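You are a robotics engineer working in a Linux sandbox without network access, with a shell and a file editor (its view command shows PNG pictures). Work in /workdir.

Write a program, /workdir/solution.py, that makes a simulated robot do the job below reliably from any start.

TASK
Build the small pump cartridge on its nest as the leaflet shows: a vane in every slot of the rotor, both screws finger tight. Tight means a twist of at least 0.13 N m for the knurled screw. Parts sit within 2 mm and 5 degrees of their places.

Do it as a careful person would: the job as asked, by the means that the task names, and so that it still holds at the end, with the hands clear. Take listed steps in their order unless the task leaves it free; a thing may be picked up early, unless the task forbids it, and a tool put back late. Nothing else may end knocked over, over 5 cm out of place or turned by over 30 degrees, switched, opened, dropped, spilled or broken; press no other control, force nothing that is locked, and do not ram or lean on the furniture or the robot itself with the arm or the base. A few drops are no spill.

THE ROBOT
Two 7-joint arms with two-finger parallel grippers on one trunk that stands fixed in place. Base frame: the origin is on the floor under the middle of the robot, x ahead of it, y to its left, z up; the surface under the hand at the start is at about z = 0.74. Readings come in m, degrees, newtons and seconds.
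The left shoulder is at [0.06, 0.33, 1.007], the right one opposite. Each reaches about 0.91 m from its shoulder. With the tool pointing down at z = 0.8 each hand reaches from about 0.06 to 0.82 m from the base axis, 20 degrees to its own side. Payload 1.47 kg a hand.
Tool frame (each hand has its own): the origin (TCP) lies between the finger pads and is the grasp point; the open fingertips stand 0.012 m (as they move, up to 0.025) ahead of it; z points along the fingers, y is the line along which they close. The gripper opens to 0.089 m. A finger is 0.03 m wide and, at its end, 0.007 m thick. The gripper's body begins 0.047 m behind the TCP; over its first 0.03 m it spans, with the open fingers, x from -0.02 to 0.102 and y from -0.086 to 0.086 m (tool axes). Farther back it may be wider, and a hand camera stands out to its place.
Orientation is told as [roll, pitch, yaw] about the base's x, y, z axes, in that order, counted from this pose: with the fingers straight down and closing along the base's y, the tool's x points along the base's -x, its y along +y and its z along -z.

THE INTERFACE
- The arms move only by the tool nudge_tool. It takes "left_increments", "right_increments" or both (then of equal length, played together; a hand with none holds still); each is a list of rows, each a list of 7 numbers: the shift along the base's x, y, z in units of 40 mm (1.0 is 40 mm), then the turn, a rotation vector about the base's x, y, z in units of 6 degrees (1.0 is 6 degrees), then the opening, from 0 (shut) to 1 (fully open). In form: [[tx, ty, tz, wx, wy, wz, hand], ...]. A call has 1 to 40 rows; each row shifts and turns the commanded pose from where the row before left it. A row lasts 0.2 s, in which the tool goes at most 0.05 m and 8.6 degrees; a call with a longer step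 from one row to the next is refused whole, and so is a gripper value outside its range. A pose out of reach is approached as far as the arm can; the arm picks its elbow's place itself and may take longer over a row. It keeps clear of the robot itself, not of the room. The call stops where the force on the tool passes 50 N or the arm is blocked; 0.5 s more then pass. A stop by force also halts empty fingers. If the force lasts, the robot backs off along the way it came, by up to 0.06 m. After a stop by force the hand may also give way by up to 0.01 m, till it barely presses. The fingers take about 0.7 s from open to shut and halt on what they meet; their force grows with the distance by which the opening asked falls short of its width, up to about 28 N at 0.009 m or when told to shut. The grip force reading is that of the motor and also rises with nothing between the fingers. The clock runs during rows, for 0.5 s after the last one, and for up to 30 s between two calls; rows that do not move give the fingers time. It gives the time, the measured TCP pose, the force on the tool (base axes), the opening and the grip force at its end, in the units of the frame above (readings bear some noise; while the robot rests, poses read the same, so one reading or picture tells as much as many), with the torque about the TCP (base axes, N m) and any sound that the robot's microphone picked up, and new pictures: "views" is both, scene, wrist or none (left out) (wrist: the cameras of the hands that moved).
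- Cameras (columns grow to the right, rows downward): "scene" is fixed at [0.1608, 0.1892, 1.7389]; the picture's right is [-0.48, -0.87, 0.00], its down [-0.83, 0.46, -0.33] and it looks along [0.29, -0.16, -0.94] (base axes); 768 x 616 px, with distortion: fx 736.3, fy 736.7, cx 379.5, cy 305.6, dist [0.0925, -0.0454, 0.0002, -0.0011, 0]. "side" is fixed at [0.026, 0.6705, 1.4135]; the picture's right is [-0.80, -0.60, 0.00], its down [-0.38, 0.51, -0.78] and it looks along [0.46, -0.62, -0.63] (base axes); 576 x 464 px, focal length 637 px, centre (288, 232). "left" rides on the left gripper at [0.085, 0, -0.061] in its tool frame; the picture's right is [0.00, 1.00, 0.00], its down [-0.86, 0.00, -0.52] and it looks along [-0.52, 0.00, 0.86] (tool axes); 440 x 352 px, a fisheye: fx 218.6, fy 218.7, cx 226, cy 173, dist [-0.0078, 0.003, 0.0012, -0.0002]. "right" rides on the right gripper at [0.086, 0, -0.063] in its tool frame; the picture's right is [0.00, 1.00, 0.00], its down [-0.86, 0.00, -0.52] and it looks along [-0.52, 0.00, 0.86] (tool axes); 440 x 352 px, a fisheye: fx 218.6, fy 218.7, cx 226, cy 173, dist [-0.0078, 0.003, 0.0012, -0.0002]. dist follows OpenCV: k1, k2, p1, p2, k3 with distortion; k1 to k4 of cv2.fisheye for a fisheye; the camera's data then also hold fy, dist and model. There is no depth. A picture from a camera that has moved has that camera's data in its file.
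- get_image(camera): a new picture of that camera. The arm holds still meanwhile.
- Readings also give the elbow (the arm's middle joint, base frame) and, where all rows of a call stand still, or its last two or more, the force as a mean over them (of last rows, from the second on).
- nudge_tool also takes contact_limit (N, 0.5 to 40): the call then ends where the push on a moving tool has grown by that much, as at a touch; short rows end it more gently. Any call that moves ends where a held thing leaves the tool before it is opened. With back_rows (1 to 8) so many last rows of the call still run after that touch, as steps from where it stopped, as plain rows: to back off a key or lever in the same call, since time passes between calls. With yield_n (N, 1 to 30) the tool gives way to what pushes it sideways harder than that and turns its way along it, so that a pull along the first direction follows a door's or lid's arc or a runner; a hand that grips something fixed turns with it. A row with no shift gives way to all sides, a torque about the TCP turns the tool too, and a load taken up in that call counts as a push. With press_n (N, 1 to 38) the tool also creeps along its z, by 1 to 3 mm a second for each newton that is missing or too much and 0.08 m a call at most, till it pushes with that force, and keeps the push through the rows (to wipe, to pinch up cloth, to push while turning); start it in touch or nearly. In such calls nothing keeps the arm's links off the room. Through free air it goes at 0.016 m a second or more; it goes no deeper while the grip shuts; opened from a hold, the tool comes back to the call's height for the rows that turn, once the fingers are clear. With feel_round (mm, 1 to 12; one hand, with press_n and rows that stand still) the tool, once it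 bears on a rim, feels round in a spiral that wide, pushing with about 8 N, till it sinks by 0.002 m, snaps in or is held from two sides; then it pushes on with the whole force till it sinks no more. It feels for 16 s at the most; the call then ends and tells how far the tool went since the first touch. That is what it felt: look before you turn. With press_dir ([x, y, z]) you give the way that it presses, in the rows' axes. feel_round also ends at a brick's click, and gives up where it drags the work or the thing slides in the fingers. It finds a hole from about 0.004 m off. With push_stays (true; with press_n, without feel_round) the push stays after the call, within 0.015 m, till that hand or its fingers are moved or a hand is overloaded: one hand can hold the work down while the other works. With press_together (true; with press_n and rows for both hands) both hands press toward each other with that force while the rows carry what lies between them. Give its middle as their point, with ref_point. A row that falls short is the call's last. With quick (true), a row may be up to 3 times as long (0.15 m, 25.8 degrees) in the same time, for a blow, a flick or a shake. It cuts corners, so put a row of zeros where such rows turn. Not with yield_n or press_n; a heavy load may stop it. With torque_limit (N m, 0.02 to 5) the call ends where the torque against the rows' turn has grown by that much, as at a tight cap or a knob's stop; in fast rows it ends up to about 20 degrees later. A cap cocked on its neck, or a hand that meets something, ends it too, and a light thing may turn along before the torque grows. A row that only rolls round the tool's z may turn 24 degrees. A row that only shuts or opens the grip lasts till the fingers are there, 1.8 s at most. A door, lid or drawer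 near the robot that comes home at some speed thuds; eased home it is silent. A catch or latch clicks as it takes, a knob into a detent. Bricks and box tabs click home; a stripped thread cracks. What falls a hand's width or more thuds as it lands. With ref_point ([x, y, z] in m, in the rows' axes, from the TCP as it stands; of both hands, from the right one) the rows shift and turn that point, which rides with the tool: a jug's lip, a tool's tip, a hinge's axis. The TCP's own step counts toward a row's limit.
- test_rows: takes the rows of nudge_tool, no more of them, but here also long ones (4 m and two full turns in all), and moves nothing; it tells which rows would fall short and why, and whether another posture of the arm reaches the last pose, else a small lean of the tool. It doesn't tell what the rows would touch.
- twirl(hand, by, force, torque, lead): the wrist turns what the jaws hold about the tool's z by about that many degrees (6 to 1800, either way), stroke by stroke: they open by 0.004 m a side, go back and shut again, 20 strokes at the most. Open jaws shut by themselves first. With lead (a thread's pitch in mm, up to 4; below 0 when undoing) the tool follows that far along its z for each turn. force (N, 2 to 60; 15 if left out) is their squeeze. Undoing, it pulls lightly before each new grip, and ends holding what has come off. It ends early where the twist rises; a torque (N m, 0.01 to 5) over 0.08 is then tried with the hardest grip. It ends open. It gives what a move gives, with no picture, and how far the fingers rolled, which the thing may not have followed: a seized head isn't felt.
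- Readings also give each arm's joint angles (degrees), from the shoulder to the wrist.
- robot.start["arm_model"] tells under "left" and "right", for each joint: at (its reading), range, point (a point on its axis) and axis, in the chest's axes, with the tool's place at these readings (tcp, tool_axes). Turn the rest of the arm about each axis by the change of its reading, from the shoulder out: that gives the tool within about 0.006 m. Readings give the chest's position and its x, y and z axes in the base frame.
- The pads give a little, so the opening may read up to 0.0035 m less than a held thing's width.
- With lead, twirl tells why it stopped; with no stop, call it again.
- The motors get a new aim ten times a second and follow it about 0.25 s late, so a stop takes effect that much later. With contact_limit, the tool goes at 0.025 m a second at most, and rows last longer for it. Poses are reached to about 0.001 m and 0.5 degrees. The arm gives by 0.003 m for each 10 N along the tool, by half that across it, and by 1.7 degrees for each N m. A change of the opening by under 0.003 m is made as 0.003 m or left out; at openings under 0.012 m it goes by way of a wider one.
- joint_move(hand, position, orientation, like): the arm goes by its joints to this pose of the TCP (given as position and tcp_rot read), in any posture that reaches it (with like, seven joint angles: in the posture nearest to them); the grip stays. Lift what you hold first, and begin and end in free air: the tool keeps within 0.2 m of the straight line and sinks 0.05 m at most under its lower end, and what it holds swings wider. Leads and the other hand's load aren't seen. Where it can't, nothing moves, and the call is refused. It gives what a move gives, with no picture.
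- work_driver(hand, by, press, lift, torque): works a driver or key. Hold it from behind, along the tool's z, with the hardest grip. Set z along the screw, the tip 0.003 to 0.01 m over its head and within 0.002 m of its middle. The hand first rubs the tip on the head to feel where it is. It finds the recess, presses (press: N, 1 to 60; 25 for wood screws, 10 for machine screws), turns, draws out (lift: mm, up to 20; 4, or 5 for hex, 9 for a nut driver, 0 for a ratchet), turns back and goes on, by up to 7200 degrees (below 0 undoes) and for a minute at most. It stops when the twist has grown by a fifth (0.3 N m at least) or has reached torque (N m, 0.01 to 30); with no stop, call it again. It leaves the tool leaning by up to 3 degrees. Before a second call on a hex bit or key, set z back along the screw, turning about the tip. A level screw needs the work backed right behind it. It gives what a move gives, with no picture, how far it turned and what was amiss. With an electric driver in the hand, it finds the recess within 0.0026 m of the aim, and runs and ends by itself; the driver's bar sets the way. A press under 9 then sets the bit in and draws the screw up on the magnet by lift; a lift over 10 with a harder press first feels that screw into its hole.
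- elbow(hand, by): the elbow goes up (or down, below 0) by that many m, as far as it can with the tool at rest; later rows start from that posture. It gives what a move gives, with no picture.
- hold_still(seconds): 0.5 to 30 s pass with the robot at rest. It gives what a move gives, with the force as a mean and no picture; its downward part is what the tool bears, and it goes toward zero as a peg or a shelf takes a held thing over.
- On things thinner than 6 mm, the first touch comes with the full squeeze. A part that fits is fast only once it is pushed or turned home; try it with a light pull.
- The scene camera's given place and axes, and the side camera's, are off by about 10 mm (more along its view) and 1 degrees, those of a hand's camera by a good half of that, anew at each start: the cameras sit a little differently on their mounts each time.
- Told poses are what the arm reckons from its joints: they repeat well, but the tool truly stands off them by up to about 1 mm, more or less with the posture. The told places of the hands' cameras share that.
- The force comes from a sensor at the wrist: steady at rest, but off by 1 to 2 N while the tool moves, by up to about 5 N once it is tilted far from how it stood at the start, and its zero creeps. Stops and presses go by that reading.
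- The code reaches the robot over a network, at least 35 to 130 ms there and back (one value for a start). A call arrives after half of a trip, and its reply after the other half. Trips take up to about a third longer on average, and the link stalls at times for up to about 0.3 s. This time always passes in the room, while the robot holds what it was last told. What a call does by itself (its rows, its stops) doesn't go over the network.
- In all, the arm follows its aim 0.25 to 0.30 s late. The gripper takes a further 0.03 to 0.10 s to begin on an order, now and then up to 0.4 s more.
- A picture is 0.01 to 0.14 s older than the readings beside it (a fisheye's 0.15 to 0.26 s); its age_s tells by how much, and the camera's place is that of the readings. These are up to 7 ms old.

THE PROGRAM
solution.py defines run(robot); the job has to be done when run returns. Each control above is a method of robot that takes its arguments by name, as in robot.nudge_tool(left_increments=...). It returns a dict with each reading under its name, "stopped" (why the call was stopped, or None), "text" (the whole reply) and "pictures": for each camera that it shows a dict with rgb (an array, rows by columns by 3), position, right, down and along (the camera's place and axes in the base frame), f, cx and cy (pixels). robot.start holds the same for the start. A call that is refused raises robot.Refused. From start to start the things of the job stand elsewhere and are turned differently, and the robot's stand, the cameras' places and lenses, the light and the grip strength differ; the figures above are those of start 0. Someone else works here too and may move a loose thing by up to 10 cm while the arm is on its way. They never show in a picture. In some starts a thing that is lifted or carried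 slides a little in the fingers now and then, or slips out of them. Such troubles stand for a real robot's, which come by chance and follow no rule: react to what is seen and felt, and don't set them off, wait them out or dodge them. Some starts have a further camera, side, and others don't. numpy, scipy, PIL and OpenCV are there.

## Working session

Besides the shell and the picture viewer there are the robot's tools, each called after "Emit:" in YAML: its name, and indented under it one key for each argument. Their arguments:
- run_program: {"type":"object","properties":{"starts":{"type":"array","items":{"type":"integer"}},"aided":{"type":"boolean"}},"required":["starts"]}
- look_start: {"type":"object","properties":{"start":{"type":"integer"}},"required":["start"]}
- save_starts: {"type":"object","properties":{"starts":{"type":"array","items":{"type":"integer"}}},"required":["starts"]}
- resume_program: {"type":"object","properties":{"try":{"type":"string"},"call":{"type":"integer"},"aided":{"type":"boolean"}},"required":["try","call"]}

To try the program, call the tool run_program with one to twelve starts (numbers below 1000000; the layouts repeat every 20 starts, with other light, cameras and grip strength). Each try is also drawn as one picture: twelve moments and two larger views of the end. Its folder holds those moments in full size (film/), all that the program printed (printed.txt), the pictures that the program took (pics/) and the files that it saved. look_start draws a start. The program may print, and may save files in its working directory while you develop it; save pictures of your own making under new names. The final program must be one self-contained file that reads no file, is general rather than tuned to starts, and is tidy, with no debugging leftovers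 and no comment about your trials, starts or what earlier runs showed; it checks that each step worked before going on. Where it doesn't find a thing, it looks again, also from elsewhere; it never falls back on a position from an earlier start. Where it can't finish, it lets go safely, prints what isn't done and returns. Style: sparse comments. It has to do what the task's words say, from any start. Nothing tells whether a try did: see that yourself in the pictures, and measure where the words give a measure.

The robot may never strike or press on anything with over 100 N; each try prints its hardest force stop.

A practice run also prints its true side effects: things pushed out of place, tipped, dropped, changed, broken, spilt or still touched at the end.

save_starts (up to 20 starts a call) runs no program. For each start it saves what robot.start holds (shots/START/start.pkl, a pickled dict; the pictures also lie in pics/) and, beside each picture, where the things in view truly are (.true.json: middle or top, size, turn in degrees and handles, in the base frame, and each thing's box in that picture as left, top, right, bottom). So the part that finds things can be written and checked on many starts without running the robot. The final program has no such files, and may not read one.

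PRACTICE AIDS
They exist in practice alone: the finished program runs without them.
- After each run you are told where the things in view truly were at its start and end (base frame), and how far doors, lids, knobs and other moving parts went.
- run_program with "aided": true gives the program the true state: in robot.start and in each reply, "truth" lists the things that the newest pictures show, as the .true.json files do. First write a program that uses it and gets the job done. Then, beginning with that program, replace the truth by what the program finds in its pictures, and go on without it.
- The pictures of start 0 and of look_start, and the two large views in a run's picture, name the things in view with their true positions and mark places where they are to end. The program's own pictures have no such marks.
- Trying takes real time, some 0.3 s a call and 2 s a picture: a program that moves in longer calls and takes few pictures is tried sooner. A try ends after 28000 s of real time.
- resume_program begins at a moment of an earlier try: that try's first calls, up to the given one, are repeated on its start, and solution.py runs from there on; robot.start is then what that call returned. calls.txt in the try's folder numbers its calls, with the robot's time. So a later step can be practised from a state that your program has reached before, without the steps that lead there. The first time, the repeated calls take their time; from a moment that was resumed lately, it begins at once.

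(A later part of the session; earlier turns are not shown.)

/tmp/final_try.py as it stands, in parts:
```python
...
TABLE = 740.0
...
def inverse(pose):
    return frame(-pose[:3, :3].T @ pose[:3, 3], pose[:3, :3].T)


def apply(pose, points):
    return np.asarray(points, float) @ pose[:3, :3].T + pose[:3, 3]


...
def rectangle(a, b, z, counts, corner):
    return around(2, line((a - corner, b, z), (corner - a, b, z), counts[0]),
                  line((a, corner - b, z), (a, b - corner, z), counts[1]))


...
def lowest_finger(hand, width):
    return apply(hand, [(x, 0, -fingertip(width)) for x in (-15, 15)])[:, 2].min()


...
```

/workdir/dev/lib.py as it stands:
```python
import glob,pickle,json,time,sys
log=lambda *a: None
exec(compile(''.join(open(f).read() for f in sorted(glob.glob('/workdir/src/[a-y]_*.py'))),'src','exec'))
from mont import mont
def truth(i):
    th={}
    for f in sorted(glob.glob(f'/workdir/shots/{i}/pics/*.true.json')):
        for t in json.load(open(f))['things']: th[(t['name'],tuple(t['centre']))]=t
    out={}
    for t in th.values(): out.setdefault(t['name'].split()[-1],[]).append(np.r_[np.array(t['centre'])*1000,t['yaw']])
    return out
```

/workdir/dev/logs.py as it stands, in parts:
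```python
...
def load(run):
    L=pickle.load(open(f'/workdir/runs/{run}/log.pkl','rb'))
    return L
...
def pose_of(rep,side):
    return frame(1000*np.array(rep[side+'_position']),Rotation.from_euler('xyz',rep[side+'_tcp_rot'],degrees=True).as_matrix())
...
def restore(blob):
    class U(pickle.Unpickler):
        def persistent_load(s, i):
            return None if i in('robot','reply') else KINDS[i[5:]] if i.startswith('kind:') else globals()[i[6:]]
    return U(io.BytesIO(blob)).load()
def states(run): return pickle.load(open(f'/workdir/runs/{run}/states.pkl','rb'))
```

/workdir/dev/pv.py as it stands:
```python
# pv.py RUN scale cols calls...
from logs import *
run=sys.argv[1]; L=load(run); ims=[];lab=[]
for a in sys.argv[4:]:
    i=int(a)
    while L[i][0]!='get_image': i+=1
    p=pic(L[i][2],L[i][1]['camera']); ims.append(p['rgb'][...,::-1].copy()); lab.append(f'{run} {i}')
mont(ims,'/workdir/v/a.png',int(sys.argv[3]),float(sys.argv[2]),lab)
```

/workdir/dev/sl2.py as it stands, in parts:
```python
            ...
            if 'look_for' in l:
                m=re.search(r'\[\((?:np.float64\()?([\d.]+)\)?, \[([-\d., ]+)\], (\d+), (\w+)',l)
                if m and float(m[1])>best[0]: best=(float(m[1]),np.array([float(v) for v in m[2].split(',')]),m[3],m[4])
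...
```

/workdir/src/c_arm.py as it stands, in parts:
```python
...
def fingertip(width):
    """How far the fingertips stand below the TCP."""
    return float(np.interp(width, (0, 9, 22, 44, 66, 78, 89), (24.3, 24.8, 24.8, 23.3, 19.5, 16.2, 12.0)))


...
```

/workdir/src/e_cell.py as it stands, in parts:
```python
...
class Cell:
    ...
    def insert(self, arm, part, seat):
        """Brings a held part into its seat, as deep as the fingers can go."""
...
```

View /workdir/v/a.png

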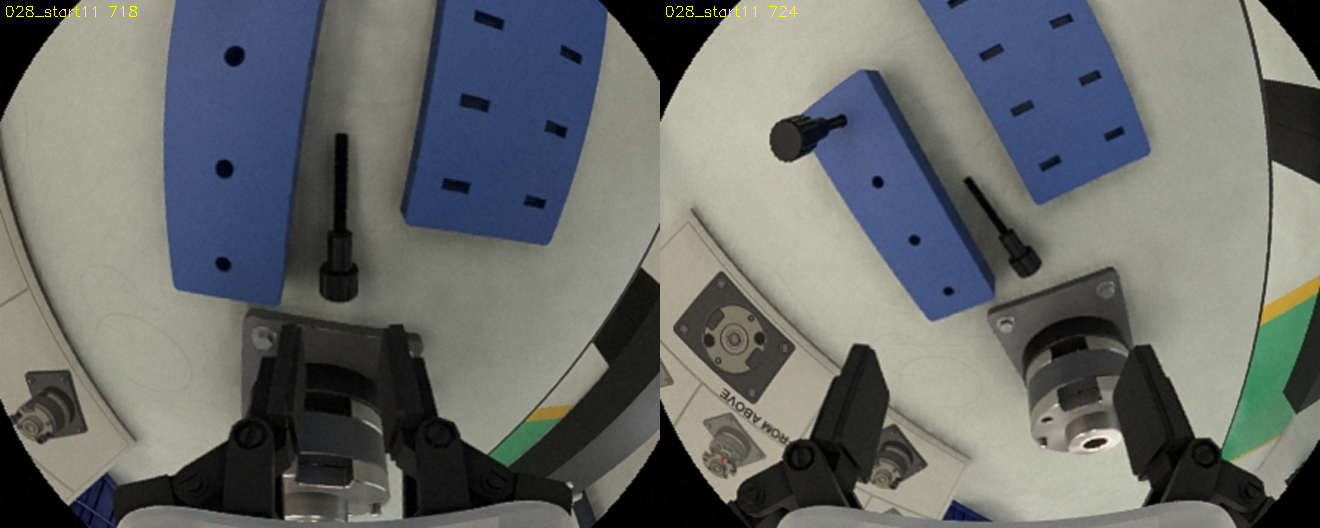

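```bash
cd /workdir/dev && cat > /tmp/ct.py <<'E'
import sys; sys.path.insert(0,'/workdir/dev')
from logs import *
for run,calls in (('028_start11',(722,736,751,766,780,795,796)),('028_start1',(794,808,822,836,852,866,890))):
    L=load(run); S=states(run)
    for c in calls:
        cell=restore(S[max(k for k in S if k<c)]); rep=L[c][2]; h=pose_of(rep,'right'); w=1000*rep['right_gripper_width']
        out=[]
        for t in (cell.pin_tray,cell.vane_tray,cell.nest):
            a,b,top={'pin tray':(78,25,22.6),'vane tray':(38,88,12.8),'nest':(70,50,8)}[t.name]
            e=apply(inverse(h)@t.pose,rectangle(a,b,top,(200,200),0)[:,:3]); e=e[np.abs(e[:,0])<18]
            if len(e):
                k=np.abs(e[:,1]).argmin(); out.append(f"{t.name}: out {abs(e[k,1])-w/2:.1f} x {e[k,0]:.0f} above tip {e[k,2]+fingertip(w):.1f}")
        print(run,c,'w',round(w,1),'tipz',round(lowest_finger(h,w)-TABLE,1),out,(rep['stopped'] or '')[:60])
E
python3 /tmp/ct.py
```

```text
028_start11 722 w 28.9 tipz 15.4 ['pin tray: out 8.7 x -18 above tip 7.2', 'nest: out 18.8 x 18 above tip -7.4'] stopped in row 3 (right hand): the force on the tool changed
028_start11 736 w 28.3 tipz 15.9 ['pin tray: out 9.6 x -18 above tip 6.7'] stopped in row 3 (right hand): the force on the tool changed
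028_start11 751 w 28.9 tipz 14.1 ['pin tray: out 9.8 x -18 above tip 6.2', 'nest: out 23.5 x 18 above tip -6.0'] stopped in row 4 (right hand): the force on the tool changed
028_start11 766 w 28.1 tipz 13.3 ['pin tray: out 8.1 x -18 above tip 10.1', 'nest: out 8.3 x 18 above tip -12.6'] stopped in row 3 (right hand): the force on the tool changed
028_start11 780 w 28.9 tipz 22.1 ['pin tray: out 6.7 x -18 above tip 0.5'] stopped in row 3 (right hand): the force on the tool changed
028_start11 795 w 28.3 tipz 9.4 ['pin tray: out 8.5 x -18 above tip 6.4', 'nest: out 26.8 x 18 above tip -0.8'] stopped in row 3 (right hand): the force on the tool changed
028_start11 796 w 28.3 tipz 4.4 ['pin tray: out 8.9 x -18 above tip 11.5', 'nest: out 18.6 x 18 above tip 4.3'] 
028_start1 794 w 28.8 tipz 15.5 ['pin tray: out 7.1 x -18 above tip 7.0'] stopped in row 3 (right hand): the force on the tool changed
028_start1 808 w 28.4 tipz 13.4 ['pin tray: out 7.6 x -18 above tip 10.0'] stopped in row 3 (right hand): the force on the tool changed
028_start1 822 w 28.4 tipz 15.7 ['pin tray: out 8.1 x -18 above tip 6.8'] stopped in row 3 (right hand): the force on the tool changed
028_start1 836 w 28.4 tipz 15.9 ['pin tray: out 7.0 x -18 above tip 6.6'] stopped in row 3 (right hand): the force on the tool changed
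028_start1 852 w 28.8 tipz 13.1 ['pin tray: out 6.6 x -18 above tip 10.2'] stopped in row 3 (right hand): the force on the tool changed
028_start1 866 w 28.0 tipz 13.0 ['pin tray: out 8.0 x -18 above tip 10.4'] stopped in row 3 (right hand): the force on the tool changed
028_start1 890 w 28.4 tipz 15.7 ['pin tray: out 7.9 x -18 above tip 6.8'] stopped in row 3 (right hand): the force on the tool changed
```

```bash
cd /workdir && awk '$1>=219' runs/028_start16/log.txt | grep -v -E "locate" | sed 's/np.float64//g' | cut -c1-210 | head -24; cd dev; python3 pv.py 028_start16 1.4 2 222 226
```

```text
 219 held rotor 0.73 [ 0.    0.25  0.1  -0.07  0.43 -0.52] y 0.24
 220 # drop rotor 11 [552.  49.  78.]
 220 TROUBLE the rotor slipped out (test)
 221 # hunt rotor t 508.8
 229 look_for [551.65  49.18] [((0.27), [582.0, 62.0, 22.0], 41, False), ((0.23), [559.0, 21.0, 38.0], 39, False), ((0.22), [567.0, 54.0, 25.0], 11, False)]
 237 look_for [543.13 -38.17] [((0.23), [556.0, 41.0, 75.0], 4, False), ((0.21), [566.0, 48.0, 33.0], 40, False), ((0.21), [557.0, 40.0, 76.0], 0, False)]
 245 look_for [543.13 148.25] [((0.25), [554.0, 48.0, 74.0], 4, False), ((0.23), [577.0, 43.0, 24.0], 47, False), ((0.21), [553.0, 49.0, 76.0], 0, False)]
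 247 swing left [-56. -25.  -1. 136.  -0.  69. -56.] 0.2
 248 swing right [ 29.  47.  -6.  55.   4.  78. 134.] 0.6
 256 look_for [661.25 -38.17] [((0.29), [561.0, -107.0, 31.0], 62, False), ((0.29), [558.0, -124.0, 31.0], 61, False), ((0.27), [562.0, -80.0, 30.0], 61, False)]
 258 swing right [-56. -25.  -1. 136.  -0.  70. -56.] 0.9
 259 swing left [  15.   35.    2.   74.   -1.   71. -135.] 0.9
 267 look_for [661.25 148.25] [((0.36), [739.0, 23.0, 30.0], 55, False), ((0.25), [735.0, 22.0, 31.0], 48, False), ((0.25), [738.0, 36.0, 30.0], 49, False)]
 277 look_for [739.41  22.57] [((0.27), [741.0, 23.0, 33.0], 61, False), ((0.26), [740.0, 15.0, 30.0], 58, False), ((0.26), [736.0, -6.0, 29.0], 57, False)]
 285 look_for [425.01 -38.17] [((0.32), [544.0, 47.0, 75.0], 4, False), ((0.26), [543.0, 46.0, 76.0], 0, False), ((0.18), [538.0, 42.0, 35.0], 37, False)]
 295 look_for [544.18  47.22] [((0.3), [536.0, 45.0, 25.0], 9, False), ((0.22), [528.0, 38.0, 26.0], 24, False), ((0.19), [531.0, 47.0, 34.0], 52, False)]
 303 look_for [425.01 148.25] [((0.28), [539.0, 43.0, 30.0], 28, False), ((0.21), [549.0, 212.0, 20.0], 26, False), ((0.18), [524.0, 70.0, 24.0], 32, False)]
 305 swing left [-56. -25.  -1. 136.  -0.  69. -57.] 0.9
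 306 swing right [ 18.   8.  -5. 114.   1.  58. 135.] 0.5
 314 look_for [ 543.13 -224.59] [((0.17), [618.0, -167.0, 28.0], 55, False), ((0.15), [621.0, -197.0, 28.0], 53, False), ((0.12), [663.0, -218.0, 88.0], 0, False)]
 316 swing right [-56. -25.  -1. 136.  -0.  70. -56.] 0.6
 317 swing left [  -7.    6.    6.  116.   -0.   58. -136.] 0.5
 325 look_for [543.13 334.67] [((0.07), [573.0, 300.0, 24.0], 42, False), ((0.07), [574.0, 268.0, 27.0], 56, False), ((0.06), [552.0, 298.0, 31.0], 58, False)]
 327 swing left [-56. -25.  -1. 136.  -0.  69. -56.] 0.8
```

View /workdir/v/a.png

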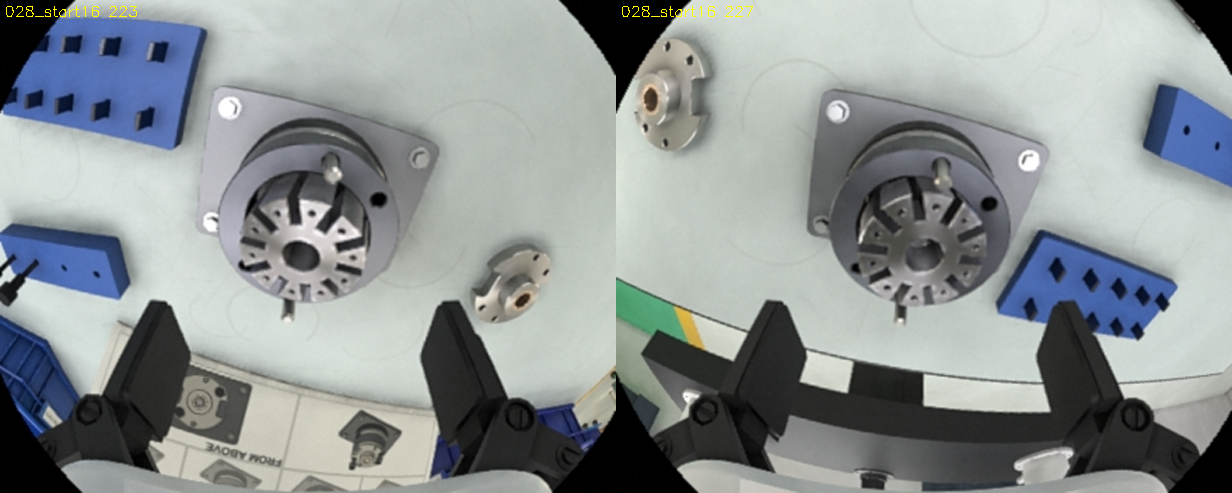

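```bash
cd /workdir; wc -l src/*.py; cat src/a_shapes.py src/c_arm.py
```

```text
  212 src/a_shapes.py
  285 src/b_vision.py
  229 src/c_arm.py
  196 src/d_things.py
  875 src/e_cell.py
   42 src/f_run.py
 1839 total
"""Builds the small pump cartridge on its nest. Lengths are in mm, angles in degrees."""
import collections
import contextlib
import functools
import itertools
import math

import cv2
import numpy as np
from scipy.optimize import least_squares
from scipy.spatial.transform import Rotation

TABLE = 740.0
UP = np.array([0.0, 0.0, 1.0])


# ---------------------------------------------------------------- frames

def turn(vector):
    return Rotation.from_rotvec(np.asarray(vector, float), degrees=True).as_matrix()


def frame(position=(0, 0, 0), rotation=np.eye(3)):
    pose = np.eye(4)
    pose[:3, :3], pose[:3, 3] = rotation, position
    return pose


def flat(x=0.0, y=0.0, z=0.0, yaw=0.0):
    return frame((x, y, z), turn((0, 0, yaw)))


def twist(six):
    return frame(six[:3], turn(six[3:6]))


def untwist(pose):
    return np.r_[pose[:3, 3], Rotation.from_matrix(pose[:3, :3]).as_rotvec(degrees=True)]


def inverse(pose):
    return frame(-pose[:3, :3].T @ pose[:3, 3], pose[:3, :3].T)


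def apply(pose, points):
    return np.asarray(points, float) @ pose[:3, :3].T + pose[:3, 3]


def shifted(pose, by):
    return frame(pose[:3, 3] + by, pose[:3, :3])


def bearing(vector):
    return math.degrees(math.atan2(vector[1], vector[0]))


def yaw_of(pose):
    return bearing(pose[:3, 0])


def lean_of(pose):
    return math.degrees(math.acos(np.clip(pose[2, 2], -1, 1)))


def polar(radius, angle):
    return np.array([radius * math.cos(math.radians(angle)), radius * math.sin(math.radians(angle)), 0.0])


def wrap(angle, period=360.0):
    return (angle + period / 2) % period - period / 2


def apart(a, b):
    return float(np.hypot(*(a[:2, 3] - b[:2, 3])))


def difference(a, b):
    """The distance and the angle between two poses."""
    return np.linalg.norm(untwist(inverse(a) @ b).reshape(2, 3), axis=1)


def alike(a, b, distance, angle):
    return all(difference(a, b) < (distance, angle))


# ---------------------------------------------------------------- the parts, as edges (point, tangent)

def arc(radius, z, count, centre=(0, 0), span=(0, 360), minor=None):
    a = np.radians(span[0] + (span[1] - span[0]) * (np.arange(count) + 0.5) / count)
    minor = minor or radius
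    along = np.stack([-radius * np.sin(a), minor * np.cos(a), 0 * a], 1)
    points = np.stack([centre[0] + radius * np.cos(a), centre[1] + minor * np.sin(a), z + 0 * a], 1)
    return np.hstack([points, along / np.linalg.norm(along, axis=1, keepdims=True)])


def line(a, b, count):
    a, b = np.array(a, float), np.array(b, float)
    steps = (np.arange(count)[:, None] + 0.5) / count
    return np.hstack([a + steps * (b - a), np.tile((b - a) / np.linalg.norm(b - a), (count, 1))])


def moved(pose, edges):
    return np.hstack([apply(pose, edges[:, :3]), edges[:, 3:] @ pose[:3, :3].T])


def around(count, *edges):
    return np.vstack([moved(flat(yaw=360 * k / count), np.vstack(edges)) for k in range(count)])


def rectangle(a, b, z, counts, corner):
    return around(2, line((a - corner, b, z), (corner - a, b, z), counts[0]),
                  line((a, corner - b, z), (a, b - corner, z), counts[1]))


def brim(edges, cap):
    """Edges between a wall, which faces to their right, and a top (cap 1) or a bottom (cap -1)."""
    return np.hstack([edges, np.cross(edges[:, 3:], UP), np.tile(cap * UP, (len(edges), 1))])


def brims(edges, foot, top):
    return [brim(moved(flat(z=z), edges), cap) for z, cap in ((foot, -1), (top, 1))]


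def corner_post(x, y, foot, top, count):
    normals = [np.sign(x), 0, 0, 0, np.sign(y), 0]
    return np.hstack([line((x, y, foot), (x, y, top), count), np.tile(normals, (count, 1))])


class Shape:
    """Edges on top; creases (edges with the normals of both faces), which count where they are outline; upright
    cylinders (x, y, radius, foot, top) whose flanks show; and such cylinders that hide what is behind them."""

    def __init__(self, edges, period, creases=(), flanks=(), solids=()):
        self.edges, self.creases = np.vstack([np.zeros((0, 6)), *edges]), np.vstack([np.zeros((0, 12)), *creases])
        self.period, self.flanks, self.solids = period, list(flanks), list(solids)
        self.points = np.vstack([self.edges[:, :3], self.creases[:, :3]])
        self.radius, self.middle = np.hypot(*self.points[:, :2].T).max(), UP * self.points[:, 2].max() / 2

    def seen_from(self, eye):
        facing = np.einsum("nij,nj->ni", self.creases[:, 6:].reshape(-1, 2, 3), eye - self.creases[:, :3]) > 0
        ray = eye - self.edges[:, :3]
        edges = [self.edges[ray[:, 2] > 0.2 * np.hypot(*ray[:, :2].T)], self.creases[facing[:, 0] != facing[:, 1], :6]]
        for x, y, radius, foot, top in self.flanks:
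            distance = max(np.hypot(eye[0] - x, eye[1] - y), radius + 1e-3)
            for sign in (-1, 1):
                at = polar(radius, bearing(eye - (x, y, 0)) + sign * math.degrees(math.acos(radius / distance)))
                edges.append(line(at + (x, y, foot), at + (x, y, top), max(2, int((top - foot) / 2))))
        edges = np.vstack(edges)
        return edges[~hidden(edges[:, :3], eye, self.solids)]

    def beyond(self, edges):
        """Where the long sides of a slender part would run on past its ends; no edge should be there."""
        half = self.middle[2]
        sides = edges[(np.abs(edges[:, 5]) > 0.5) & (self.radius < half)]
        sides = np.vstack([moved(flat(z=z), sides) for z in (-2 * half - 4, 2 * half + 4)])
        return sides[np.abs(sides[:, 2] - half) < half + 22]


def hidden(points, eye, solids):
    result = np.zeros(len(points), bool)
    ray = eye - points
    rise = np.where(np.abs(ray[:, 2]) < 1e-6, 1e-6, ray[:, 2])
    for x, y, radius, foot, top in solids:
        ends = np.sort([(foot - points[:, 2]) / rise, (top - 0.3 - points[:, 2]) / rise], axis=0)
        offset = points[:, :2] - (x, y)
        nearest = -(offset * ray[:, :2]).sum(1) / np.maximum((ray[:, :2] ** 2).sum(1), 1e-9)
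        at = np.clip(nearest, np.maximum(ends[0], 0), ends[1])
        result |= (ends[1] > 0) & (np.hypot(*(offset + at[:, None] * ray[:, :2]).T) < radius - 0.2)
    return result


RIM, HOLE_CIRCLE = 41.5, 35.3
DOWEL_ANGLES, SCREW_ANGLES = (90, 270), (45, 225)


def holes(z, radius):
    return around(2, *[arc(radius, z, 12, polar(HOLE_CIRCLE, a)) for a in (45, 90)])


def notched_rim(z):
    return around(2, arc(RIM, z, 36, span=(21, 159)), line((29.5, 13.4, z), (38, 13.4, z), 4),
                  line((28.1, -11, z), (28.1, 11, z), 8), line((38, -13.4, z), (29.5, -13.4, z), 4))


NEST = Shape([rectangle(69.7, 49.8, 8.1, (28, 20), 7), arc(43.7, 27.5, 70), arc(5.2, 63.4, 12),
              around(2, arc(23.2, 27.5, 10, span=(-42, 42)), line((11, 18.3, 27.5), (-11, 18.3, 27.5), 8))],
             180, flanks=[(0, 0, 43.7, 10, 26)], solids=[(0, 0, 43.7, 8, 27.5), (0, 0, 7.5, 27.5, 61)])
PLATE = Shape([notched_rim(21.1), holes(21.1, 3.4), arc(8.6, 21.1, 20)], 180)
RING = Shape([arc(RIM, 24, 80), moved(flat(yaw=135), arc(30.8, 24, 56, minor=27.7)), holes(24, 3.3)],
             180, [brim(arc(RIM, 0.3, 70), -1)], flanks=[(0, 0, RIM, 2, 22)])
ROTOR = Shape([arc(8.05, 24, 20),
               around(10, arc(26.4, 24, 4, span=(8, 28)), line((17, 2.35, 24), (25.5, 2.35, 24), 4),
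                      line((25.5, -2.35, 24), (17, -2.35, 24), 4), line((15.25, -1, 24), (15.25, 1, 24), 2))], 36)
COVER = Shape([notched_rim(12.1), holes(12.1, 3.4), arc(8.07, 26.1, 20), arc(18.9, 26.1, 32)],
              180, solids=[(0, 0, 19.0, 12, 26.1)])

VANE = Shape([rectangle(5.2, 1.7, 23.8, (8, 3), 0.5)], 180)
DOWEL = Shape([arc(2.4, 53, 12)], 1, flanks=[(0, 0, 3, 20, 52)])
SCREW = Shape([arc(9.0, 70.7, 24)], 1, flanks=[(0, 0, 9.2, 54, 69), (0, 0, 5.75, 39, 52), (0, 0, 2.9, 19, 37)],
              solids=[(0, 0, 9.0, 53, 70), (0, 0, 5.6, 38, 53)])
LOOSE_VANE = Shape([], 180, brims(rectangle(5.35, 1.85, 0, (6, 2), 0.5), 0.15, 23.85)
                   + [corner_post(x, y, 1, 23, 11) for x in (-5.35, 5.35) for y in (-1.85, 1.85)])
LOOSE_DOWEL = Shape([], 1, brims(arc(2.0, 0, 10), 0.4, 52.6), [(0, 0, 2.7, 1, 52)])
LOOSE_SCREW = Shape([], 1, [brim(arc(8.8, 70.4, 24), 1), brim(arc(2.6, 0.2, 10), -1)],
                    [(0, 0, 8.8, 54, 69), (0, 0, 5.3, 39, 52), (0, 0, 2.7, 1, 37)],
                    [(0, 0, 8.7, 53, 70), (0, 0, 5.2, 38, 53), (0, 0, 2.6, 0, 38)])

VANE_POCKETS = [flat(x, y, 5) for x in (-20, 20) for y in (-68, -34, 0, 34, 68)]
DOWEL_POCKETS = [flat(x, 0, 5) for x in (-60, -20)]
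SCREW_POCKETS = [flat(x, 0, 5) for x in (20, 60)]
VANE_TRAY = Shape([], 180, brims(rectangle(37.85, 87.8, 0, (20, 34), 4), 1, 12.8))
PIN_TRAY = Shape([], 180, brims(rectangle(77.85, 24.9, 0, (32, 16), 4), 1, 22.4))


# ---------------------------------------------------------------- the arms
# A hand's frame has its origin at the TCP, z up the fingers, y along the closing line, the camera at -x.

OPEN = 88.8
REACH, WRIST = 648.5, 247.0
HIGH = TABLE + 190
BODY = [((-106, -60), (-22, 22), (44, 70)), ((-60, 24), (-48, 48), (47, 80)), ((24, 60), (-20, 20), (79, 130))]


class Trouble(Exception):
    pass


class Lost(Trouble):
    """The part is not where it was thought to be."""


class Stuck(Trouble):
    """Nothing more can be done with the part for now."""


class Cramped(Stuck):
    """There is no room for the fingers at the part."""


class Short(Stuck):
    """The arm cannot take up a pose; another way may do."""


def fingertip(width):
    """How far the fingertips stand below the TCP."""
    return float(np.interp(width, (0, 9, 22, 44, 66, 78, 89), (24.3, 24.8, 24.8, 23.3, 19.5, 16.2, 12.0)))


def block(x, y, z, counts=(2, 2, 2)):
    return np.array(list(itertools.product(*[np.linspace(*span, n) for span, n in zip((x, y, z), counts)])))


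def hand_boxes(width, tip=None):
    tip, half = -(tip or fingertip(width)), width / 2
    return [((-x, x), (s * half, s * (half + y)), z) for s in (-1, 1)
            for x, y, z in ((15, 7, (tip, tip + 20)), (16, 13, (tip + 17, tip + 45)), (18, 43, (tip + 38, 50)))]


def hand_points(width, opening):
    """The underside and the back of a hand that shuts from an opening to a width."""
    boxes = hand_boxes(width)[::3] + hand_boxes(opening) + BODY
    points = [line((15, y, -22), (19, y, 44), 10)[:, :3]
              for y in np.linspace(-1, 1, 7 if opening < 40 else 2) * (opening / 2 + 7)]
    points += [arc(45, z, 7, span=(-90, 90))[:, :3] for z in range(80, 300, 15)]
    for x, y, z in boxes:
        step = 3 if z[0] < 0 else 7
        points.append(block(x, y, z, [int(abs(b - a) / step) + 2 for a, b in (x, y)] + [1]))
    return np.vstack(points)


def split(pose):
    """A rotation as a lean (rotation vector) after a yaw."""
    axis = np.cross(UP, pose[:3, 2])
    lean = axis / (np.linalg.norm(axis) + 1e-12) * lean_of(pose)
    return lean, yaw_of(turn(-lean) @ pose[:3, :3])


class Arm:
    def __init__(self, robot, side):
        self.robot, self.side = robot, side
        self.sign = 1 if side == "left" else -1
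        chest = 1000 * np.array(robot.start["chest position"])
        self.shoulder = chest + 1000 * np.array(robot.start["arm_model"][side]["point"][0])
        self.read(robot.start)
        self.mount = inverse(self.pose) @ View(robot.start["pictures"][side]).told
        self.opening = min(self.width, OPEN)
        self.aim, self.readings, self.barred = self.pose, 1, []
        self.load, self.grasped, self.gape, self.nest = None, 0.0, OPEN, None

    def read(self, reply):
        def value(name):
            return np.array(reply[f"{self.side}_{name}"], float)
        rotation = Rotation.from_euler("xyz", value("tcp_rot"), degrees=True)
        self.pose = frame(1000 * value("position"), rotation.as_matrix())
        self.force, self.torque = value("wrist_force"), value("wrist_torque")
        self.width, self.joints = 1000 * float(value("gripper_width")), value("joint angles")
        self.reply = reply
        return reply

    def heading(self, pose):
        return bearing(pose[:3, 3] - self.shoulder)

    def winding(self, pose):
        """The turn of the last joint from its stop, 0 to 360."""
        return (self.sign * (split(pose)[1] - self.heading(pose))) % 360

    def slack(self, pose):
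        """How much farther the arm could stretch at this pose."""
        offset = apply(pose, UP * WRIST) - self.shoulder
        along = offset @ pose[:3, 2]
        return REACH - math.hypot(along, np.linalg.norm(offset - along * pose[:3, 2]) - 76)

    def reaches(self, pose, slack=12):
        outward = pose[:3, 2] @ polar(1, self.heading(pose))
        from_other_arm = np.hypot(*(apply(pose, UP * WRIST) - self.shoulder * (1, -1, 1))[:2])
        return (self.slack(pose) > slack and 20 < self.winding(pose) < 335 and abs(outward) < 0.5
                and from_other_arm > 250 and not any(alike(pose, barred, 70, 20) for barred in self.barred))

    def rows_to(self, goals, speed, spin=8.2):
        rows, pose = [], self.aim
        wound = self.joints[6] + 180 + wrap(self.winding(pose) - self.joints[6] - 180)
        for goal in goals:
            (lean, yaw), (goal_lean, goal_yaw) = split(pose), split(goal)
            swing = self.sign * (self.winding(goal) - wound) + self.heading(goal) - self.heading(pose)
            if abs(wrap(goal_yaw - yaw)) < 10 and abs(swing) > 180 and abs(wrap(wound)) < 15:
                swing = wrap(goal_yaw - yaw)
            wound += self.sign * (swing - self.heading(goal) + self.heading(pose))
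            shift = goal[:3, 3] - pose[:3, 3]
            length = max(np.linalg.norm(shift) / speed, math.hypot(swing, np.linalg.norm(goal_lean - lean)) / spin)
            sizes = np.ones(max(1, math.ceil(length)))
            if length > 1:
                sizes = np.r_[0.5, np.ones(math.ceil(length) - 1), 0.5]
            start, previous = pose[:3, 3], pose
            for part in np.cumsum(sizes) / sizes.sum():
                rotation = turn(lean + part * (goal_lean - lean)) @ turn((0, 0, yaw + part * swing))
                pose = frame(start + part * shift, rotation)
                spun = Rotation.from_matrix(pose[:3, :3] @ previous[:3, :3].T).as_rotvec(degrees=True)
                rows.append([*(pose[:3, 3] - previous[:3, 3]) / 40, *spun / 6, self.opening / OPEN])
                previous = pose
        return rows

    def still(self, count):
        return [[0, 0, 0, 0, 0, 0, self.opening / OPEN]] * count

    def send(self, rows, **options):
        """Plays rows and keeps track of the commanded pose, round which the joints' steps scatter the true one."""
        for first in range(0, len(rows), 40):
            part = np.array(rows[first:first + 40], float)
            self.read(self.robot.nudge_tool(**{f"{self.side}_increments": part.tolist()}, **options))
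            stopped, path = self.reply["stopped"], [self.aim]
            for row in np.repeat(part / 10, 10, axis=0):
                path.append(frame(path[-1][:3, 3] + 40 * row[:3], turn(6 * row[3:6]) @ path[-1][:3, :3]))
            self.aim = min(path, key=lambda pose: sum(self.miss(pose))) if stopped else path[-1]
            distance, angle = self.miss(self.aim)
            if distance > 2.5 and "contact_limit" not in options or angle > 1.5 or "press_n" in options \
                    or "measured" in (stopped or ""):
                self.aim, self.readings = self.pose, 1
            elif np.abs(part[:, :6]).sum() > 0.05 and not options:
                self.readings = min(self.readings + 1, 5)
                self.aim = self.aim @ twist(untwist(inverse(self.aim) @ self.pose) / self.readings)
            if self.load and ("left the tool" in (stopped or "") or self.width < 0.6 * self.grasped):
                raise Lost(f"the {self.load.name} slipped out of the fingers")
            if stopped:
                return stopped

    def go(self, *goals, speed=40, rest=0, **options):
        return self.send(self.rows_to(goals, speed) + self.still(rest), **options)

    def twisted(self):
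        return abs(self.joints[0] + self.sign * self.heading(self.pose)) > 50

    def swing(self, goal):
        """Goes high over a goal by the joints, and arrives with the elbow up."""
        if self.aim[2, 3] < HIGH - 5:
            self.rise(HIGH - self.aim[2, 3], 25 if self.load else 40)
        goal = shifted(goal, UP * max(0, HIGH - goal[2, 3]))
        while self.slack(goal) < 10:
            goal = shifted(goal, -polar(5, self.heading(goal)))
        like = [-self.sign * self.heading(goal), 0, 0, 100, 0, 20, self.winding(goal) - 180]
        angles = Rotation.from_matrix(goal[:3, :3]).as_euler("xyz", degrees=True)
        try:
            self.read(self.robot.joint_move(hand=self.side, position=(goal[:3, 3] / 1000).tolist(),
                                            orientation=angles.tolist(), like=like))
            self.aim, self.readings = self.pose, 1
            log("swing", self.side, self.joints.round(), self.miss(goal)[0].round(1))
        except self.robot.Refused as refusal:
            log("STOP refused", refusal)
            self.go(goal)

    def miss(self, goal):
        return difference(self.pose, goal)

    def settle(self, goal, tolerance=0.35):
        """Tries aims close to the goal until the hand stands over it."""
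        nudge = np.zeros(3)
        for attempt in range(6):
            error = (goal[:3, 3] - self.pose[:3, 3]) * (1, 1, 0)
            if np.linalg.norm(error) < tolerance + 0.04 * attempt:
                break
            nudge = 0.6 * (nudge + error)
            self.go(shifted(goal, nudge + UP * 0.4 * (attempt % 3)), speed=10, rest=1)

    def rise(self, by, speed=8, rest=1):
        self.go(shifted(self.aim, UP * by), speed=speed, rest=rest)

    def push(self, goal, speed=2, limit=6):
        """Goes down to a goal, giving way sideways, until it is there or gets no farther."""
        rest, stalls = self.force, 0
        while stalls < 2:
            height = self.pose[2, 3]
            if not self.go(goal, speed=speed, contact_limit=limit):
                return True
            log("   push", (self.pose[:3, 3] - goal[:3, 3]), self.force - rest, self.torque)
            goal = shifted(goal, 0.12 * (self.force - rest) * (1, 1, 0))
            stalls = stalls + 1 if height - self.pose[2, 3] < 0.6 else 0
            if self.pose[2, 3] - goal[2, 3] < 2.5:
                break
        return False

    def lower(self, height, speed=2, limit=6):
        return self.push(shifted(self.aim, UP * (height - self.aim[2, 3])), speed, limit)

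    def feel(self, width):
        self.send(self.still(3), press_n=8, feel_round=width, press_dir=[0, 0, -1])

    def grip(self, opening, rest=1):
        self.opening = float(np.clip(opening, 0, OPEN))
        self.send(self.still(1 + rest))

    def twirl(self, by, torque):
        self.read(self.robot.twirl(hand=self.side, by=by, force=15, torque=torque, lead=math.copysign(1.0, by)))
        self.aim, self.readings, self.opening = self.pose, 1, self.width
        return self.reply["stopped"]

    def look(self):
        view = View(self.robot.get_image(camera=self.side)["pictures"][self.side], self.pose @ self.mount)
        view.arm, view.hand = self, self.pose
        for box in hand_boxes(self.width):
            view.mask(apply(self.pose, block(*box)), 1)
        view.mask(apply(self.pose, block((-40, 40), (-50, 50), (46, 55), (2, 5, 2))))
        return view
```

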